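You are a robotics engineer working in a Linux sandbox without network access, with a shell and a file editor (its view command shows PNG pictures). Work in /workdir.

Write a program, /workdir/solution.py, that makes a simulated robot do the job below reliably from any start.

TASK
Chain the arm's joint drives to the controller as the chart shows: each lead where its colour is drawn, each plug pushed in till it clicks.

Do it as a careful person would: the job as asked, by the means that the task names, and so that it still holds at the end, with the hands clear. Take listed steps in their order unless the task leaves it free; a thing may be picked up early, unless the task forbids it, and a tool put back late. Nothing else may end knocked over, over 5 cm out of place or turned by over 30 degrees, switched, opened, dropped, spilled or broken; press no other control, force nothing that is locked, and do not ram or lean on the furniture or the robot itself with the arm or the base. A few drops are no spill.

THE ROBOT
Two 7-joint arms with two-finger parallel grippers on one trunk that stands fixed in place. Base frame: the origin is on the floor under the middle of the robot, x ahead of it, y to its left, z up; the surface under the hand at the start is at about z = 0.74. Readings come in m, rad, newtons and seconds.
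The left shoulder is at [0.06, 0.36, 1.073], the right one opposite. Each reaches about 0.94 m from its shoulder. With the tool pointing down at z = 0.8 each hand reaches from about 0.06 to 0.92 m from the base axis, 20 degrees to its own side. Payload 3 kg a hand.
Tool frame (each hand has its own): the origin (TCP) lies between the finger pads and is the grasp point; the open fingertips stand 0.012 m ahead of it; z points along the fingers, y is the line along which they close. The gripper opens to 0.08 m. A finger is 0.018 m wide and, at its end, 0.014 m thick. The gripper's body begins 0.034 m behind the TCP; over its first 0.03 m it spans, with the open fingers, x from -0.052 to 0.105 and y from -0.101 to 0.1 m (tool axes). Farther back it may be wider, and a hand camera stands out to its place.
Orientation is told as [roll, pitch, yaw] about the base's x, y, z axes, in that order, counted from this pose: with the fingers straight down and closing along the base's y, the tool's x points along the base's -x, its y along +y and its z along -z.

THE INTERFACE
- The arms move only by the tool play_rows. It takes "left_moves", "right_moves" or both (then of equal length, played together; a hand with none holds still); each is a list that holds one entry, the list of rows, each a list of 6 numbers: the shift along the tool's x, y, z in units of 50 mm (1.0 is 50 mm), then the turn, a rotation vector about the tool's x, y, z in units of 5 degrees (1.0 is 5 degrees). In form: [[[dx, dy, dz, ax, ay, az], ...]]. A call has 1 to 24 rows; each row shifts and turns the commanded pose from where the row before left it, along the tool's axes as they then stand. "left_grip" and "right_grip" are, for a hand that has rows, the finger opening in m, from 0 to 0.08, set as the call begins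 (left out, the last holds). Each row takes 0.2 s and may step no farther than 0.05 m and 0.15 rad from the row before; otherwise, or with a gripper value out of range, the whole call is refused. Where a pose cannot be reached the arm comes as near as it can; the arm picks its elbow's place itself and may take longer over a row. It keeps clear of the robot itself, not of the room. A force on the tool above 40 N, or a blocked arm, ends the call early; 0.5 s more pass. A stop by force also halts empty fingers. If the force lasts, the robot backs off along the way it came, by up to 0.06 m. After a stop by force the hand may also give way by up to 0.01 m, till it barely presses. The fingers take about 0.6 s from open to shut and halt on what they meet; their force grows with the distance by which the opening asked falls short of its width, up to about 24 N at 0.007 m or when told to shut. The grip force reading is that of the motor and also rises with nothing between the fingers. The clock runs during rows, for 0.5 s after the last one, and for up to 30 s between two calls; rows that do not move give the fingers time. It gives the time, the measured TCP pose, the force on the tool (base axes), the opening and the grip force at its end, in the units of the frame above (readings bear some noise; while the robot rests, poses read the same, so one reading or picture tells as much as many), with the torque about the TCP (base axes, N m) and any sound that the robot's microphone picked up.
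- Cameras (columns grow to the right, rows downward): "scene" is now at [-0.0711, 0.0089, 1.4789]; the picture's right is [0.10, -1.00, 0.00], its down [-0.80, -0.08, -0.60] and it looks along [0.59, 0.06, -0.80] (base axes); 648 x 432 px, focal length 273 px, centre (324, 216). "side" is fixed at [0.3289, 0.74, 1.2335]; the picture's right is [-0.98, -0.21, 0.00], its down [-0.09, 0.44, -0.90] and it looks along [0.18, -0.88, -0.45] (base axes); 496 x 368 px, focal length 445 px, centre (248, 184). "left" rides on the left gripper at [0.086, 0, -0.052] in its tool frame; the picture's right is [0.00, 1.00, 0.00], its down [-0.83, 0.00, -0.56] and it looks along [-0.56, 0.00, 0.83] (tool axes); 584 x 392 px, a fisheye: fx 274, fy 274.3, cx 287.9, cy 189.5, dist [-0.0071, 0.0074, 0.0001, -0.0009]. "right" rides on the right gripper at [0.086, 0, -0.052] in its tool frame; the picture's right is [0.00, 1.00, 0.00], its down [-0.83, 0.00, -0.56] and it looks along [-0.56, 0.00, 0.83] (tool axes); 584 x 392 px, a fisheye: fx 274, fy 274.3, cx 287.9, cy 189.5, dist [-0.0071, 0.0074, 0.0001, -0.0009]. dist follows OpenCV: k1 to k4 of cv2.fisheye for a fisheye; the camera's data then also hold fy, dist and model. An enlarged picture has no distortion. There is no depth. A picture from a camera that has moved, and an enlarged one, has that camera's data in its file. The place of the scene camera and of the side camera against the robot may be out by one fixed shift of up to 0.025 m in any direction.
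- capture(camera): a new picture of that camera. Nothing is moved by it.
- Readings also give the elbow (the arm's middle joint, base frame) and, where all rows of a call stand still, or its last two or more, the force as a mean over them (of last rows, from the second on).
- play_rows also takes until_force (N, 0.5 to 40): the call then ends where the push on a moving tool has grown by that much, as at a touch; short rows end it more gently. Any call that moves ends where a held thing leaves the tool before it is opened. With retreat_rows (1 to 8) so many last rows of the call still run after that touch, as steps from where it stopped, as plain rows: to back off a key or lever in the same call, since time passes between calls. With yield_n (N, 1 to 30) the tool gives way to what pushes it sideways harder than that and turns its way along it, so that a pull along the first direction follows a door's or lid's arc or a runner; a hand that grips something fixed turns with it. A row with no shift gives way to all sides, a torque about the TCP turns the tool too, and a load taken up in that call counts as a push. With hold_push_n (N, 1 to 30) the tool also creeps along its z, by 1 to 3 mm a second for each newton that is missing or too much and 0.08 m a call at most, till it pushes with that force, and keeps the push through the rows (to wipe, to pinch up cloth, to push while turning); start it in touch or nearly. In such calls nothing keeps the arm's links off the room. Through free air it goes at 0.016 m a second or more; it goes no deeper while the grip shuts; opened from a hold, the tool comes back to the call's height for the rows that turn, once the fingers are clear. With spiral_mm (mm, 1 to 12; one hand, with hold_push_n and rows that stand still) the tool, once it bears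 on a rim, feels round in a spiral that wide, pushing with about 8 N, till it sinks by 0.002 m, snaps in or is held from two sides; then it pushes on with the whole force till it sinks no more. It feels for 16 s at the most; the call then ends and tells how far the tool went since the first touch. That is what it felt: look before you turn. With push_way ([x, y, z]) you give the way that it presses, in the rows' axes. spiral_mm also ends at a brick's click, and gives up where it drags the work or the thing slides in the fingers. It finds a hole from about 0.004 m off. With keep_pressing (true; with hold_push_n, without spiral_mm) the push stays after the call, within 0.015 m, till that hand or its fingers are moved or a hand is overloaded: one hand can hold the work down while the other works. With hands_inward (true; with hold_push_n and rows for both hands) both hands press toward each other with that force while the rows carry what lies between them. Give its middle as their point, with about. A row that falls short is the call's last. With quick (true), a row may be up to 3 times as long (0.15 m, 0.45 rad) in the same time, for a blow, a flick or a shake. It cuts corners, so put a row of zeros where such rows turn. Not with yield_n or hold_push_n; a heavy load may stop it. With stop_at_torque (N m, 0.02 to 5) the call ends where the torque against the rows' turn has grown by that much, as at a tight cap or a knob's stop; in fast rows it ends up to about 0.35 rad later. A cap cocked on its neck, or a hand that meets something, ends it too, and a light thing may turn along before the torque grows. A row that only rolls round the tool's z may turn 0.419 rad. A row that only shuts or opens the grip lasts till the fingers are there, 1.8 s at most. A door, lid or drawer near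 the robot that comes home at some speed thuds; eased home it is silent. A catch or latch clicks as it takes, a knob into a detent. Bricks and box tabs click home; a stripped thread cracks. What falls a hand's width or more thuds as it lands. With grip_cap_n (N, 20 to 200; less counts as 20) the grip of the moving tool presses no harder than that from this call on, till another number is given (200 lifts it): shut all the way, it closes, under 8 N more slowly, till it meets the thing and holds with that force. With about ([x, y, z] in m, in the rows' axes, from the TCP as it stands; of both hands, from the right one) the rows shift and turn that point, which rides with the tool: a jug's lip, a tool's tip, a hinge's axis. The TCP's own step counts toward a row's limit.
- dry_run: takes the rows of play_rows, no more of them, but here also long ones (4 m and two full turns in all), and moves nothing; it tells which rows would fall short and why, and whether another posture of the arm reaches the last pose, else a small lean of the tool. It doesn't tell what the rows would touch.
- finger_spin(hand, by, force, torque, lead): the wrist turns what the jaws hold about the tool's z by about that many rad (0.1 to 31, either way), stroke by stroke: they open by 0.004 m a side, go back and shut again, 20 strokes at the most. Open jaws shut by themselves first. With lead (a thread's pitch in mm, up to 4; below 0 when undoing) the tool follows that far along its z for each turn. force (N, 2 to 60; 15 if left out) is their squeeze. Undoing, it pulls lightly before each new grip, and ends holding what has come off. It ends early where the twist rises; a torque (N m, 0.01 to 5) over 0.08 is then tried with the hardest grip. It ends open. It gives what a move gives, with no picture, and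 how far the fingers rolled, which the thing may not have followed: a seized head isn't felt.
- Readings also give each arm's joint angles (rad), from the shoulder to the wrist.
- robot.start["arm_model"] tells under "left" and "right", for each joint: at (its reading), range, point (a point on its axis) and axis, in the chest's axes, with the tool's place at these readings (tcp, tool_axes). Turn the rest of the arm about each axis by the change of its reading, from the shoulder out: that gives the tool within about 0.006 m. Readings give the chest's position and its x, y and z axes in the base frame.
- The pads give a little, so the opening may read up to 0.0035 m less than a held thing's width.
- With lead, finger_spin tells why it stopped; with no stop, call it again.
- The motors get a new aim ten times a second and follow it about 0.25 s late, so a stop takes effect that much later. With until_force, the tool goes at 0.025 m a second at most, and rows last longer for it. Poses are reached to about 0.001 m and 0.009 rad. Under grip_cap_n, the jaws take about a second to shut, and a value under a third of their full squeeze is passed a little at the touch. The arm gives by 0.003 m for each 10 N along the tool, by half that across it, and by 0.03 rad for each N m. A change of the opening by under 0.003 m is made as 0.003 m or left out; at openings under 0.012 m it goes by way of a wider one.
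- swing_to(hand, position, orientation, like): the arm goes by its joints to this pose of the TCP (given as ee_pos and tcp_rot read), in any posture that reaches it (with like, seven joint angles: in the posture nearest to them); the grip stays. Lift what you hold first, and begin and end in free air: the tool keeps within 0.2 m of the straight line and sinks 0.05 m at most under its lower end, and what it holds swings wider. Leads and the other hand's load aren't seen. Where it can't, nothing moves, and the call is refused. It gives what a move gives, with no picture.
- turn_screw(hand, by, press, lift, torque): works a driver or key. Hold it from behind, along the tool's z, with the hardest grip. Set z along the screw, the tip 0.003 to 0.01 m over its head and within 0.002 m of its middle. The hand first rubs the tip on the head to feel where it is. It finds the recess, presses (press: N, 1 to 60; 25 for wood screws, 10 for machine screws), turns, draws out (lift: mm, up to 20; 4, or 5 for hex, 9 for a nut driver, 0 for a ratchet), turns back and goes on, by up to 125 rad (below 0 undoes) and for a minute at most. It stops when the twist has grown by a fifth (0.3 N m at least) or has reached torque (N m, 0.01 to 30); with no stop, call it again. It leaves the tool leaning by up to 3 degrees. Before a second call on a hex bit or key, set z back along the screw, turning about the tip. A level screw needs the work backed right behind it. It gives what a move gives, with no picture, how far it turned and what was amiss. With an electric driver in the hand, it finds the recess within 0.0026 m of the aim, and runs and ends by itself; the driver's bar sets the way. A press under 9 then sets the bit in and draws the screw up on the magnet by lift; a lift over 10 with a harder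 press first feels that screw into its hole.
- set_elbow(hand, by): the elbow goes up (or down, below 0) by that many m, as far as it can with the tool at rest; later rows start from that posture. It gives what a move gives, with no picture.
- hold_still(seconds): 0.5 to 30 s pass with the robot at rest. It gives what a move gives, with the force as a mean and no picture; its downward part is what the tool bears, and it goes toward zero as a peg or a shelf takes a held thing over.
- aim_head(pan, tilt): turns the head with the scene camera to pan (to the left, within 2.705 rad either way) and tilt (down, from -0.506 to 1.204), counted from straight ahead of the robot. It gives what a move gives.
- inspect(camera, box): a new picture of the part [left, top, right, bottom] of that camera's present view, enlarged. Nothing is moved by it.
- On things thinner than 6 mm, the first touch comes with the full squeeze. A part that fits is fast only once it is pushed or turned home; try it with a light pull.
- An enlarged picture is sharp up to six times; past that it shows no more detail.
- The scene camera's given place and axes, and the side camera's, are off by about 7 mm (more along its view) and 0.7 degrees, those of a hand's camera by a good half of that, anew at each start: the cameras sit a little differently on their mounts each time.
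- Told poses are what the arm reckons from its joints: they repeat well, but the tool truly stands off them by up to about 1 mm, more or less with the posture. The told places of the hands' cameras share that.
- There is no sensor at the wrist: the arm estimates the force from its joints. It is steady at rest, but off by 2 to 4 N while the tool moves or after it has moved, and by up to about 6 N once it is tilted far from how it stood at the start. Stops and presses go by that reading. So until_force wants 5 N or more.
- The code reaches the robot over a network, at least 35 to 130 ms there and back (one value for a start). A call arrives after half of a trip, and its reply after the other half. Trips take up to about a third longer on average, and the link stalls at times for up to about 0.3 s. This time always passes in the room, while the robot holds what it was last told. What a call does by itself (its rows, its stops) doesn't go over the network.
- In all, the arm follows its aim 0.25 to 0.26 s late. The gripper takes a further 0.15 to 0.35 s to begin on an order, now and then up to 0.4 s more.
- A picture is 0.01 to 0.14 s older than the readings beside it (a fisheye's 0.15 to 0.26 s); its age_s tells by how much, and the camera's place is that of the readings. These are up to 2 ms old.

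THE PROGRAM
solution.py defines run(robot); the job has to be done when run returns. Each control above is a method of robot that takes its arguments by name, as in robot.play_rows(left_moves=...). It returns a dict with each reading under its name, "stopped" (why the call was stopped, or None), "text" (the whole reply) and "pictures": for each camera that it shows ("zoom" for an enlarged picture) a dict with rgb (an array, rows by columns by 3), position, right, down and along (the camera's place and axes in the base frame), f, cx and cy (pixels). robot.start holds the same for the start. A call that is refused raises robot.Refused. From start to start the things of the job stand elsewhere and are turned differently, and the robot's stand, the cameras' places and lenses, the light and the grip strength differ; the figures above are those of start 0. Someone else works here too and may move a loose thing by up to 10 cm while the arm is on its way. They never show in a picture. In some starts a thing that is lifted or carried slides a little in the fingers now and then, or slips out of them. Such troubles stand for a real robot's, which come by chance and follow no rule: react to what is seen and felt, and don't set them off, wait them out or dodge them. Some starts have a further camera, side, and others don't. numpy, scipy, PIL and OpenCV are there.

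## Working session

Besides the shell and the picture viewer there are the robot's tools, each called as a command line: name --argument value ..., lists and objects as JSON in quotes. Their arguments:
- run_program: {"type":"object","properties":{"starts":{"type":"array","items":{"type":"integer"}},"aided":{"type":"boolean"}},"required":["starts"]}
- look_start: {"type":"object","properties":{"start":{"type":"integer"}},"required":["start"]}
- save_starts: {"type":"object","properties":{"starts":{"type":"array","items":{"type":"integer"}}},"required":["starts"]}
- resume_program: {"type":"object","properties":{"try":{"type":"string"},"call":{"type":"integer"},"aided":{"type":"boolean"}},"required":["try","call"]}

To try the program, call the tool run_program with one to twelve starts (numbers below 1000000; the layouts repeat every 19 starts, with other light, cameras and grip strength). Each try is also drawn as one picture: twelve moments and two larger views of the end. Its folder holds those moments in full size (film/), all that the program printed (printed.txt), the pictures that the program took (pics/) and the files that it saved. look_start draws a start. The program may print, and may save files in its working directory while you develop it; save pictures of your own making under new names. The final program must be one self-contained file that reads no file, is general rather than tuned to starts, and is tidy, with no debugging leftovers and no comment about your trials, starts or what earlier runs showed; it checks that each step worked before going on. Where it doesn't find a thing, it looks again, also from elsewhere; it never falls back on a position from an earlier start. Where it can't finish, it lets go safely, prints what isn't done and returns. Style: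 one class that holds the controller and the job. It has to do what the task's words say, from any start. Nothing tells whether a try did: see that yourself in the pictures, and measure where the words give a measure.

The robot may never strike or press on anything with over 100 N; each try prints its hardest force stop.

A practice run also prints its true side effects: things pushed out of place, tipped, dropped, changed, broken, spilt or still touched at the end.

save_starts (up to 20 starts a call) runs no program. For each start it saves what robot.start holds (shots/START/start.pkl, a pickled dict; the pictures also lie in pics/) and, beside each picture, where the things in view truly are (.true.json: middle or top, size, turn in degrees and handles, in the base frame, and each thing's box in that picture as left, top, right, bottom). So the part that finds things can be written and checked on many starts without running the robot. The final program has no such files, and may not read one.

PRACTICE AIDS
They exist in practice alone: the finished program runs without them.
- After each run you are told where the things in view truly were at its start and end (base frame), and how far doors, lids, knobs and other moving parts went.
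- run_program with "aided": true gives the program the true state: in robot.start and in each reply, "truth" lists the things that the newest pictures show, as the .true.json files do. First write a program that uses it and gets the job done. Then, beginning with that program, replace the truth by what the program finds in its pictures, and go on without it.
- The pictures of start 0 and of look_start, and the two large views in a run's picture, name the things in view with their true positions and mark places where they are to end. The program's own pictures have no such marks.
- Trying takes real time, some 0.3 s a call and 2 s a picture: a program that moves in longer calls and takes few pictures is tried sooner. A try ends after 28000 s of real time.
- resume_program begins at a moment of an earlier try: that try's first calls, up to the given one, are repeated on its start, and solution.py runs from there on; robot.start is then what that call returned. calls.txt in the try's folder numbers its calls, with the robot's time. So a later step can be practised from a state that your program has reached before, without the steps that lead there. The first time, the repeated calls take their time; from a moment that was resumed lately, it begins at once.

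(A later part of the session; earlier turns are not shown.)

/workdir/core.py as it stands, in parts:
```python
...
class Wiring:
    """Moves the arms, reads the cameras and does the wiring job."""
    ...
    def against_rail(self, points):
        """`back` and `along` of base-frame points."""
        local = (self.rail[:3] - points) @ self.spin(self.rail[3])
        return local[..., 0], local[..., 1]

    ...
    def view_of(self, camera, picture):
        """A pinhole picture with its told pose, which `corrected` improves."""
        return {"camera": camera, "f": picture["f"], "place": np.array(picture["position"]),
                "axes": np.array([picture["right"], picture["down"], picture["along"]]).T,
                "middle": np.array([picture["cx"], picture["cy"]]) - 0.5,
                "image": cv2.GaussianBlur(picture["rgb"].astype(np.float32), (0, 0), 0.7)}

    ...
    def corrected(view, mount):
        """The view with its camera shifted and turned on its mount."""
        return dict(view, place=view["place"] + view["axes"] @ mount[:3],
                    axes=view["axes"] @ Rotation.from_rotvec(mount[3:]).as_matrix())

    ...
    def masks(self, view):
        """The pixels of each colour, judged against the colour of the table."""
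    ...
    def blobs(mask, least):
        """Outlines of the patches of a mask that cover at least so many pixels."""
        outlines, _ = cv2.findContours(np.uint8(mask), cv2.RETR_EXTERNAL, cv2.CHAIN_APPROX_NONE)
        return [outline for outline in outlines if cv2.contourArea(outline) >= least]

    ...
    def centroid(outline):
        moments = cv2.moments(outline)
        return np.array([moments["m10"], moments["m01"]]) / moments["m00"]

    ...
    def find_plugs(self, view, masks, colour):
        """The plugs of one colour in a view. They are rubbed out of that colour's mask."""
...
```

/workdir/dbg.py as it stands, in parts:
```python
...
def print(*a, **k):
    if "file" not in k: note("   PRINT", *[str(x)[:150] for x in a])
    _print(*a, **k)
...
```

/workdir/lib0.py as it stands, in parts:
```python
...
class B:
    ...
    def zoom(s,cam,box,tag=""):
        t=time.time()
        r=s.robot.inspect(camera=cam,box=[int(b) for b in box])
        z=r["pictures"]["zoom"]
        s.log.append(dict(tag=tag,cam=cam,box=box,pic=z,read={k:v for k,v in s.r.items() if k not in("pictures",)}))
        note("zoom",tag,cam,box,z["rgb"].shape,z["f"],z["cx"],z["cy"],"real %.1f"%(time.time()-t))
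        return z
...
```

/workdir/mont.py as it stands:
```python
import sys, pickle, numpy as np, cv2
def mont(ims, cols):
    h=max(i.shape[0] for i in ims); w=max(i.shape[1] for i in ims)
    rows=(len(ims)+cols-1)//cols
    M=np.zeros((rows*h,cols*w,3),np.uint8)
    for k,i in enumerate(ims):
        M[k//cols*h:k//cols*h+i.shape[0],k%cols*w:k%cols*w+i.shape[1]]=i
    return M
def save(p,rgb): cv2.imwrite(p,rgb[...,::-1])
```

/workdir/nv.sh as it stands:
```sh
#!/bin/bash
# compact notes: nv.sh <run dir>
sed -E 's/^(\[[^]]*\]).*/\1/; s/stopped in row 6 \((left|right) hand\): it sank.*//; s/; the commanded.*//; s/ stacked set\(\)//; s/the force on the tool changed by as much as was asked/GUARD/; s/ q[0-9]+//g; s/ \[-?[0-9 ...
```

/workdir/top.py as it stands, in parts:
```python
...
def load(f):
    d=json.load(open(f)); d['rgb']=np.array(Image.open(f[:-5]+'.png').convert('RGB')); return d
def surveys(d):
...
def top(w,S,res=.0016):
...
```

```bash
cd /workdir && grep -h 'hold_push' runs/017_start7/calls.log | sed -n 2p | grep -o 'right tool went.*' | cut -c1-400; grep -A2 'push False' -B2 runs/017_start7/notes.txt | cut -c1-420; grep -h '^307 ' runs/017_start2/calls.log | cut -c1-120;  grep -h '^23[5-7] ' runs/017_start9/calls.log | cut -c1-100; python3 - <<'EOF'
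import cv2,glob,json
from mont import mont
ims=[cv2.resize(cv2.imread('runs/017_start3/pics/%03d_zoom.png'%k),(438,294)) for k in (13,17,21,24)]
import os
def near(d,n):
    F=sorted(glob.glob(d+'/pics/*zoom.png')); return min((f for f in F if json.load(open(f[:-4]+'.json'))['position'][2]<1.2),key=lambda f:abs(int(os.path.basename(f)[:3])-n))
for d,n in (('9',233),('2',303),('7',289),('4',366)): ims.append(cv2.resize(cv2.imread(near('runs/017_start'+d,n)),(438,294)))
cv2.imwrite('view/m1.png',mont(ims,4))
EOF
```

```text
right tool went since the first touch: [0.0064, 0.0, 0.0001] | chest position: [0.0, 0.0002, 1.073] | chest axes: [[1.0, 0.0, 0.0], [0.0, 1.
   take right Y(56,96 y-15 q99 e-1,0,1) w 0.0161 z 0.7567 j6 0.616
   ! play_rows t=556.2 heard=None stopped in row 6 (right hand): it sank and bears again, or is held from two sides; the commanded pose is now the measured one 
   push False back 33.7 along -0.3 z +8.2 [0.0064, 0.0, 0.0001] w 0.0161
   ! play_rows t=560.8 heard=None stopped in row 3 (right hand): the force on the tool changed by as much as was asked; the commanded pose now lies on the row's line, as far along as t 
   PRINT yellow lead: the plug did not click; looking again
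307 play_rows {'left_moves': 2, 'until_force': 10} clock: 547.5 | left_ee_pos: [0.6279, 0.1403, 0.7637] | left_tcp_rot: 
235 play_rows {'left_moves': 2} clock: 442.9 | left_ee_pos: [0.5418, 0.0944, 0.7965] | left_tcp_rot:
236 play_rows {'left_moves': 4, 'until_force': 8} clock: 444.7 | left_ee_pos: [0.5409, 0.0946, 0.764
237 play_rows {'left_moves': 5, 'until_force': 8} clock: 446.1 | left_ee_pos: [0.5415, 0.0943, 0.764
```

View /workdir/view/m1.png

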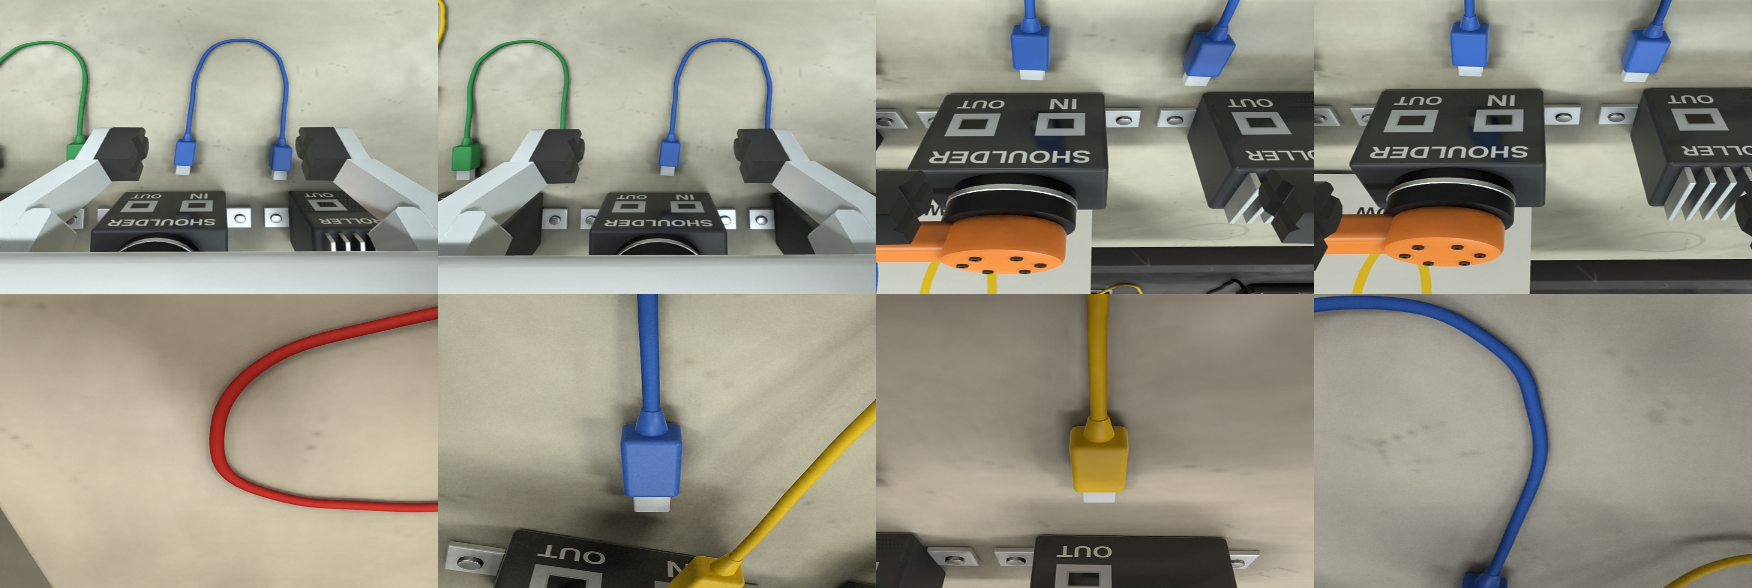

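```bash
cd /workdir && python3 - <<'EOF'
from top import *
w=Wiring(types.SimpleNamespace(start={'pictures':{}})); ims=[]
for k in (13,17):
    view=w.view_of('left',load('runs/017_start3/pics/%03d_zoom.json'%k))
    white=np.median(view["image"][:150].reshape(-1,3),axis=0); image=view['image']/white
    dark = np.uint8((image.max(2) < 0.52) & (np.ptp(image, axis=2) < 0.12))
    dark = cv2.morphologyEx(dark, cv2.MORPH_OPEN, np.ones((5, 5), np.uint8))
    im=np.uint8(view['image']); im[dark>0]=(255,0,255); ims.append(im)
    print(k,view['f'],[(w.centroid(cv2.convexHull(b)).round().tolist(),round(cv2.contourArea(cv2.convexHull(b))/view['f']**2,4)) for b in w.blobs(dark,.015*view['f']**2)])
save('view/m1.png',mont(ims,2))
EOF
for s in 9 14 8 2 4; do echo "== $s"; bash nv.sh runs/017_start$s 280 | tail -n +2 | awk 'NR<=7 || (/PRINT|miss|SHORT|dry/ && !/no hand can take/)' | head -11; done
```

```text
13 400.5 [([164.0, 305.0], 0.0368), ([325.0, 404.0], 0.4257)]
17 406.2 [([129.0, 448.0], 0.0472), ([298.0, 445.0], 0.1365), ([458.0, 443.0], 0.0527), ([161.0, 309.0], 0.0368), ([428.0, 308.0], 0.0372)]
== 9
[42s r 32s] CARRY blue to -115 {('blue', 'green'), ('red', 'yellow')} | cord left [314. 168.] moved 0.8
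[101s r 114s] CARRY red to 651 {('red', 'yellow')} | cord right [284. 356.] moved 0.5
[158s r 199s] CARRY green to 485 | cord right [202. 131.] moved 1.1
[221s r 290s] CARRY blue to 195 | cord left [ 224. -114.] moved 1.4
[279s r 386s] CARRY yellow to 50 | cord left [205. 309.] moved 0.8
[339s r 485s] CARRY red to 340 | cord right [222. 648.] moved 1.2
[400s r 588s] SEAT Y(74,-4 y3) in 0 | take left Y(75,-5 y3) j6 -0.469 | push True back 27.4 along +0.7 z +9.0
[433s r 631s] SEAT Y(57,98 y-16) in 1 | ! | stopped in row 4: GUARD | miss left [0.541 0.094 0.757] err [ 0.2 -0.2 | 7.9] {'guard': 8, 'step': 0.002} [0.752, 0.628, -0.194, 2.393, 0.098, -0.304, 0.236] | take left Y(57,97 y-16) w 0.0282 z 0.7646 j6 -0.304 | PRINT yellow lead: sto
[458s r 653s] SEAT Y(57,98 y-16) in 1 | ! | stopped in row 5: GUARD | miss right [0.54 | 0.094 0.757] err [-0.9 -0.6 | 6.5] {'guard': 8, 'step': 0.002} [0.716, 0.775, 0.08, 1.801, -0.981, 0.548, 1.899] | take right Y(58,98 y-16) w 0.0275 z 0.7632 j6 0.548 | PRINT yellow lead: sto
[1260s r 1650s] | PRINT Not plugged in: green
== 14
[39s r 31s] CARRY red to 651 | cord right [276. 572.] moved 1.1
[100s r 117s] CARRY green to 485 | cord right [219. 162.] moved 1.4
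[164s r 213s] CARRY blue to 195 | dry-r | dry-r | dry-r | dry-r | dry-r | dry-l | dry-r | dry-r | no hand SHIFT B(196,108 y8) to 195 | take right B(196,108 y9) w 0.0161 z 0.7578 j6 0.81
[203s r 266s] CARRY blue to 195 | cord right [249. 186.] moved 1.0
[265s r 359s] CARRY yellow to 50 | cord left [195. 370.] moved 1.9
[325s r 460s] CARRY red to 340 | cord left [224. 656.] moved 1.9
[387s r 568s] SEAT Y(77,93 y1) in 1 | take left Y(78,94 y1) w 0.0161 z 0.7568 j6 0.595 | push True back 29.8 along +1.0 z +10.0
[421s r 614s] SHIFT Y(69,-12 y23) to 0 | take left w 0.0281 z 0.8497 j6 0.066 | PRINT yellow lead: the plug is no longer where it was seen; looking again
[474s r 699s] SEAT Y(57,-2 y7) in 0 | ! | None SHORT | ! | None SHORT | miss left [0.489 0.388 0.757] err [2.3 0.7 3.5] {'guard': 8, 'step': 0.002} [0.033, 0.545, -0.073, 2.733, 0.021, -0.576, 0.093] | take left Y(57,-2 y7) w 0.0276 z 0.7602 j6 -0.576 | PRINT yellow lead: the arm
[496s r 718s] SEAT Y(57,-2 y7) in 0 | ! | None SHORT | take left Y(58,-2 y7) w 0.0161 z 0.7600 j6 -0.571 | push True back 26.0 along +1.3 z +11.8 | ! | None SHORT
[715s r 1005s] SEAT B(53,130 y5) in 2 | no hand SHIFT B(53,130 y5) to 145 | ! | stopped in row 4: GUARD | miss left [0.506 0.257 0.767] err [ 0.7 -0.5 13.9] {'guard': 8} [0.321, 0.408, -0.234, 2.52, -1.056, -0.035, 1.285] | take left B(54,131 y5) w 0.0283 z 0.7812 j6 -0.035 | PRI
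== 8
[49s r 41s] CARRY blue to 651 {('blue', 'green'), ('red', 'yellow')} | cord right [310. | 42.] moved 0.8
[113s r 137s] CARRY red to -115 {('red', 'yellow')} | cord left [343. 371.] moved 1.4 hang 0.202
[178s r 235s] CARRY green to 485 | cord right [229. 116.] moved 0.9
[238s r 333s] CARRY blue to 195 | cord right [225. 650.] moved 1.4
[298s r 436s] CARRY yellow to 50 | cord left [218. 337.] moved 0.8
[360s r 543s] CARRY red to 340 | dry-r | dry-r | cord left [230. -87.] moved 1.7
[420s r 643s] SEAT Y(73,-19 y-4) in 0 | take left Y(74,-19 y-3 e-3,-0,-0) j6 0.62 | push True back 29.4 along -0.0 z +9.0
[723s r 1056s] SHIFT B(54,128 y8) to 145 | ! | stopped in row 4: GUARD | miss left [0.504 0.059 0.767] err [ 0.6 -1. | 12.5] {'guard': 8} [0.939, 0.524, -0.316, 2.339, -0.168, 0.136, 0.988] | take left B(55,129 y8) w 0.0287 z 0.7798 j6 0.136 | PRINT blue lead: stopped in row 4: G
[1557s r 2052s] | PRINT Not plugged in: blue, green
== 2
[39s r 31s] CARRY yellow to -115 | cord left [215. 268.] moved 2.1
[103s r 126s] CARRY red to 340 | cord right [338. 329.] moved 3.2
[163s r 210s] CARRY green to 485 | cord right [215. 126.] moved 2.6
[224s r 301s] CARRY blue to 195 | cord left [270. -31.] moved 0.9
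[281s r 390s] CARRY yellow to 50 | cord left [ 223. -115.] moved 2.2
[338s r 485s] SEAT Y(76,0 y1) in 0 | take left Y(77,0 y2) w 0.0164 z 0.7568 j6 -0.375 | push True back 28.2 along -1.5 z +9.4
[375s r 534s] SEAT Y(60,102 y-19) in 1 | take left Y(61,102 y-18) w 0.0161 z 0.7574 j6 -0.23 | push True back 27.2 along -1.5 z +9.1
[525s r 748s] SHIFT B(57,146 y3) to 145 | take left B(58,146 y3) w 0.0164 z 0.7583 j6 0.194 | ! | stopped in row 2: GUARD | miss left [0.63 | 0.141 0.76 ] err [-2.6 -1.1 | 3.4] {'guard': 10} [0.541, 0.667, -0.157, 2.1, -0.016, 0.166, 0.44] | ! | stopped in row 1: GUARD | PRINT bl
[981s r 1339s] | PRINT Not plugged in: blue
== 4
[41s r 32s] CARRY red to 651 | cord right [270. 583.] moved 1.6
[98s r 116s] CARRY yellow to -115 | cord left [198. 392.] moved 1.7
[160s r 211s] CARRY green to 485 | cord right [313. 290.] moved 2.5 w 0.0029
[220s r 303s] CARRY blue to 195 | cord left [329. 144.] moved 1.0
[277s r 406s] CARRY red to 340 | cord right [218. 650.] moved 3.7
[344s r 512s] CARRY yellow to 50 | cord left [ 225. -116.] moved 0.7
[404s r 612s] SEAT Y(77,-3 y2) in 0 | take left Y(78,-3 y2 e-3,-0,0) j6 -0.419 | push True back 27.8 along -1.2 z +9.0
[658s r 970s] SEAT B(56,123 y13) in 2 | no hand SHIFT B(56,123 y13) to 145 | ! | stopped in row 4: GUARD | miss left [0.602 0.112 0.767] err [ 0.9 | 0.3 12. ] {'guard': 8} [0.403, 0.602, -0.003, 2.112, -0.586, 0.265, 1.175] | take left B(56,124 y12) w 0.0284 z 0.7793 j6 0.265 | P
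[1403s r 1873s] | PRINT Not plugged in: blue, green
```

View /workdir/view/m1.png

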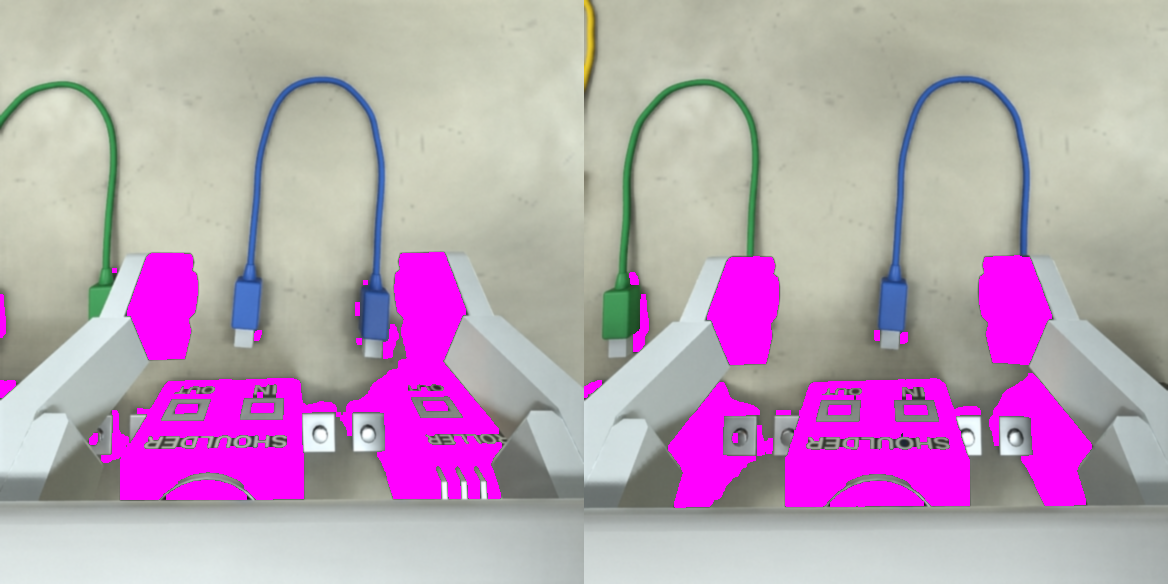

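```bash
cd /workdir && bash nv.sh runs/017_start14 200 | sed -n 9,11p; python3 - <<'EOF'
from top import *
I=[]
for s,ns in ((9,(6,7,9)),(14,(7,8,9)),(8,(1,2,6)),(7,(7,8,9)),(4,(6,10,11))):
    w,S=surveys(f'runs/017_start{s}')
    for n in ns:
        im=top(w,S[n]); cv2.putText(im,f"{s}:{n}",(3,14),0,.5,(255,0,255),1); I.append(im)
save('view/m1.png',mont(I,3))
EOF
```

```text
[421s r 614s] SHIFT Y(69,-12 y23) to 0 | take left w 0.0281 z 0.8497 j6 0.066 | PRINT yellow lead: the plug is no longer where it was seen; looking again
[432s r 625s] CARRY yellow to 0 | cord left [159. | 30.] moved 0.3 hang 0.112
[474s r 699s] SEAT Y(57,-2 y7) in 0 | ! | None SHORT | ! | None SHORT | miss left [0.489 0.388 0.757] err [2.3 0.7 3.5] {'guard': 8, 'step': 0.002} [0.033, 0.545, -0.073, 2.733, 0.021, -0.576, 0.093] 
```

View /workdir/view/m1.png

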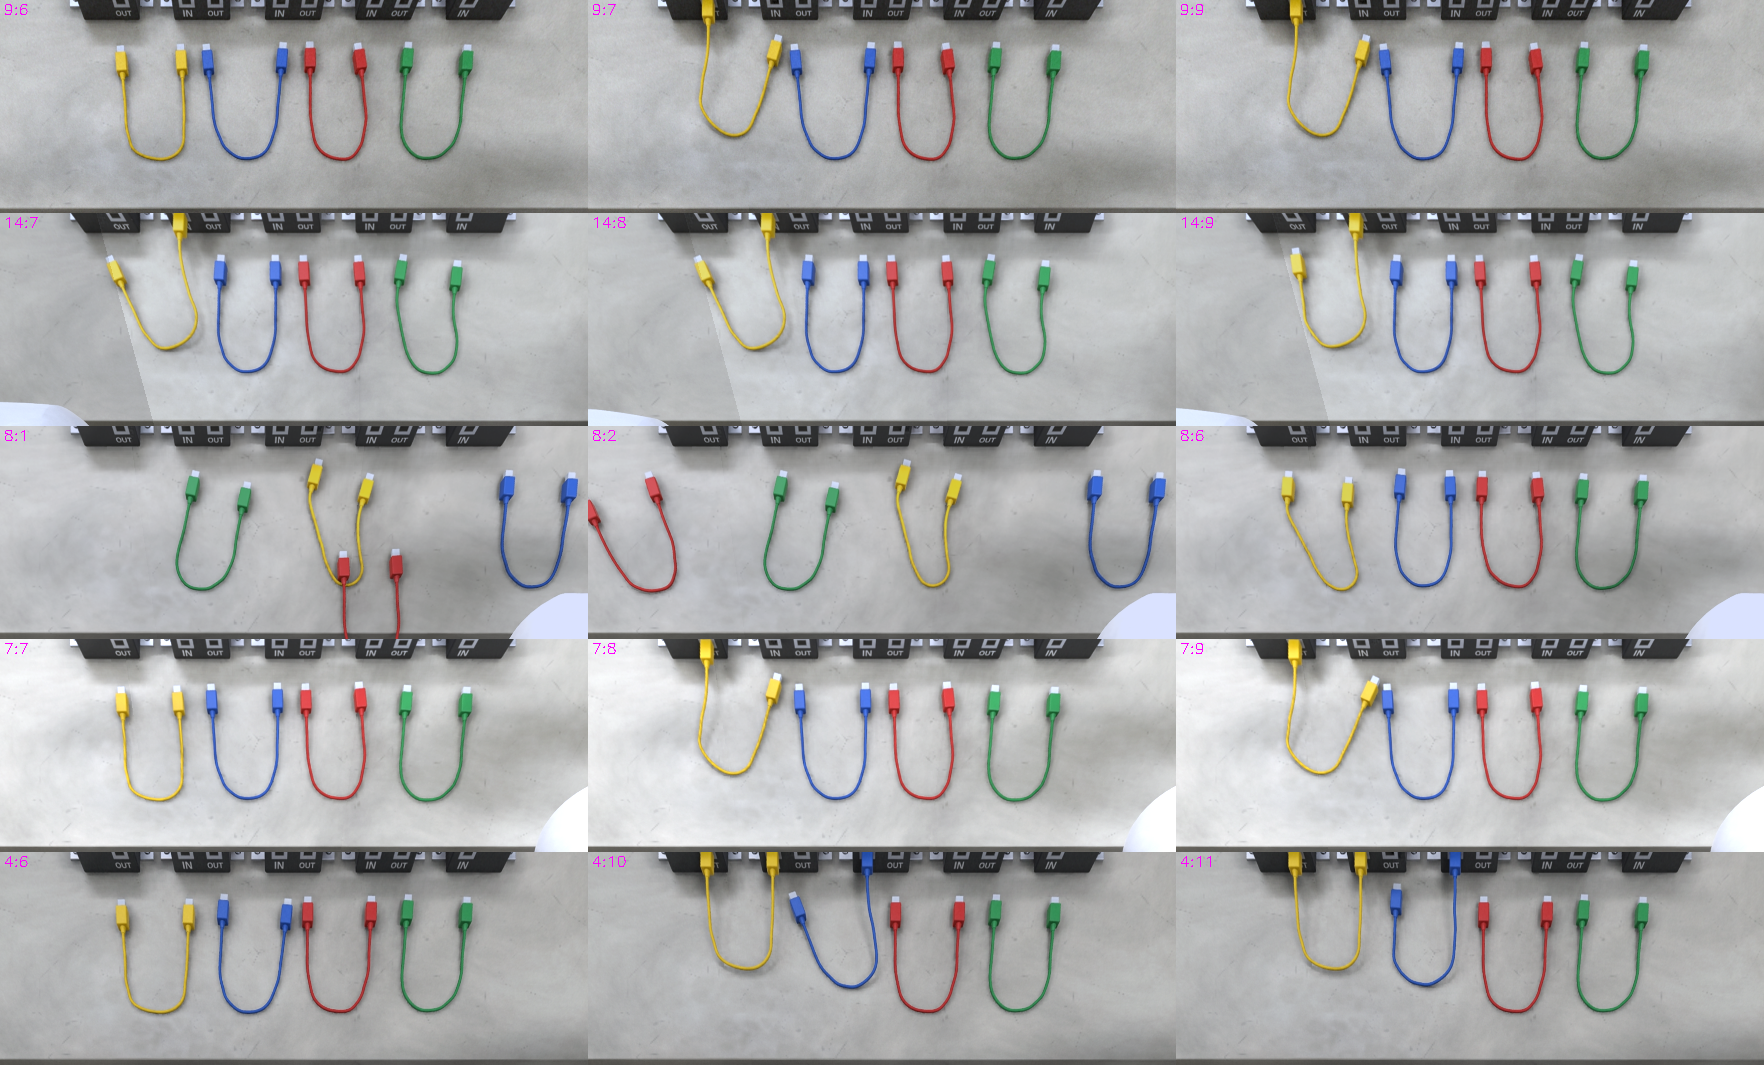

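```bash
cd /workdir && python3 - <<'EOF'
from top import *
d='runs/017_start14'; w,S=surveys(d); n=int(os.path.basename(S[7][2][0])[:3])
f=[f for f in sorted(glob.glob(d+'/pics/*zoom.json')) if int(os.path.basename(f)[:3])>n][0]; print(f,w.white)
view=w.corrected(w.view_of('left',load(f)),w.mount['left']); m=w.masks(view)
im=np.uint8(view['image']); o=im.copy(); o[m['yellow']]=(255,0,255); o[m['white']]=(0,0,255)
print([(np.round(w.against_rail(p['centre']),3),p['quality']) for p in w.find_plugs(view,m,'yellow')])
hsv=cv2.cvtColor((view['image']/w.white['left']).astype(np.float32),cv2.COLOR_RGB2HSV); v=hsv[...,1]>.35
print(np.percentile(hsv[v],[5,25,50,75,95],axis=0).round(2), np.median(view['image'].reshape(-1,3),0))
save('view/m1.png',mont([im,o],2))
EOF
```

```text
runs/017_start14/pics/287_zoom.json {'scene': array([192.80798, 178.9159 , 154.81894], dtype=float32), 'left': array([237.2293 , 223.04317, 197.4504 ], dtype=float32), 'right': array([174.96686, 165.4107 , 142.57999], dtype=float32)}
[]
[[45.54  0.46  0.82]
 [48.94  0.48  1.02]
 [54.27  0.69  1.07]
 [65.14  0.81  1.12]
 [67.01  0.88  1.13]] [230.89194 215.135   186.80237]
```

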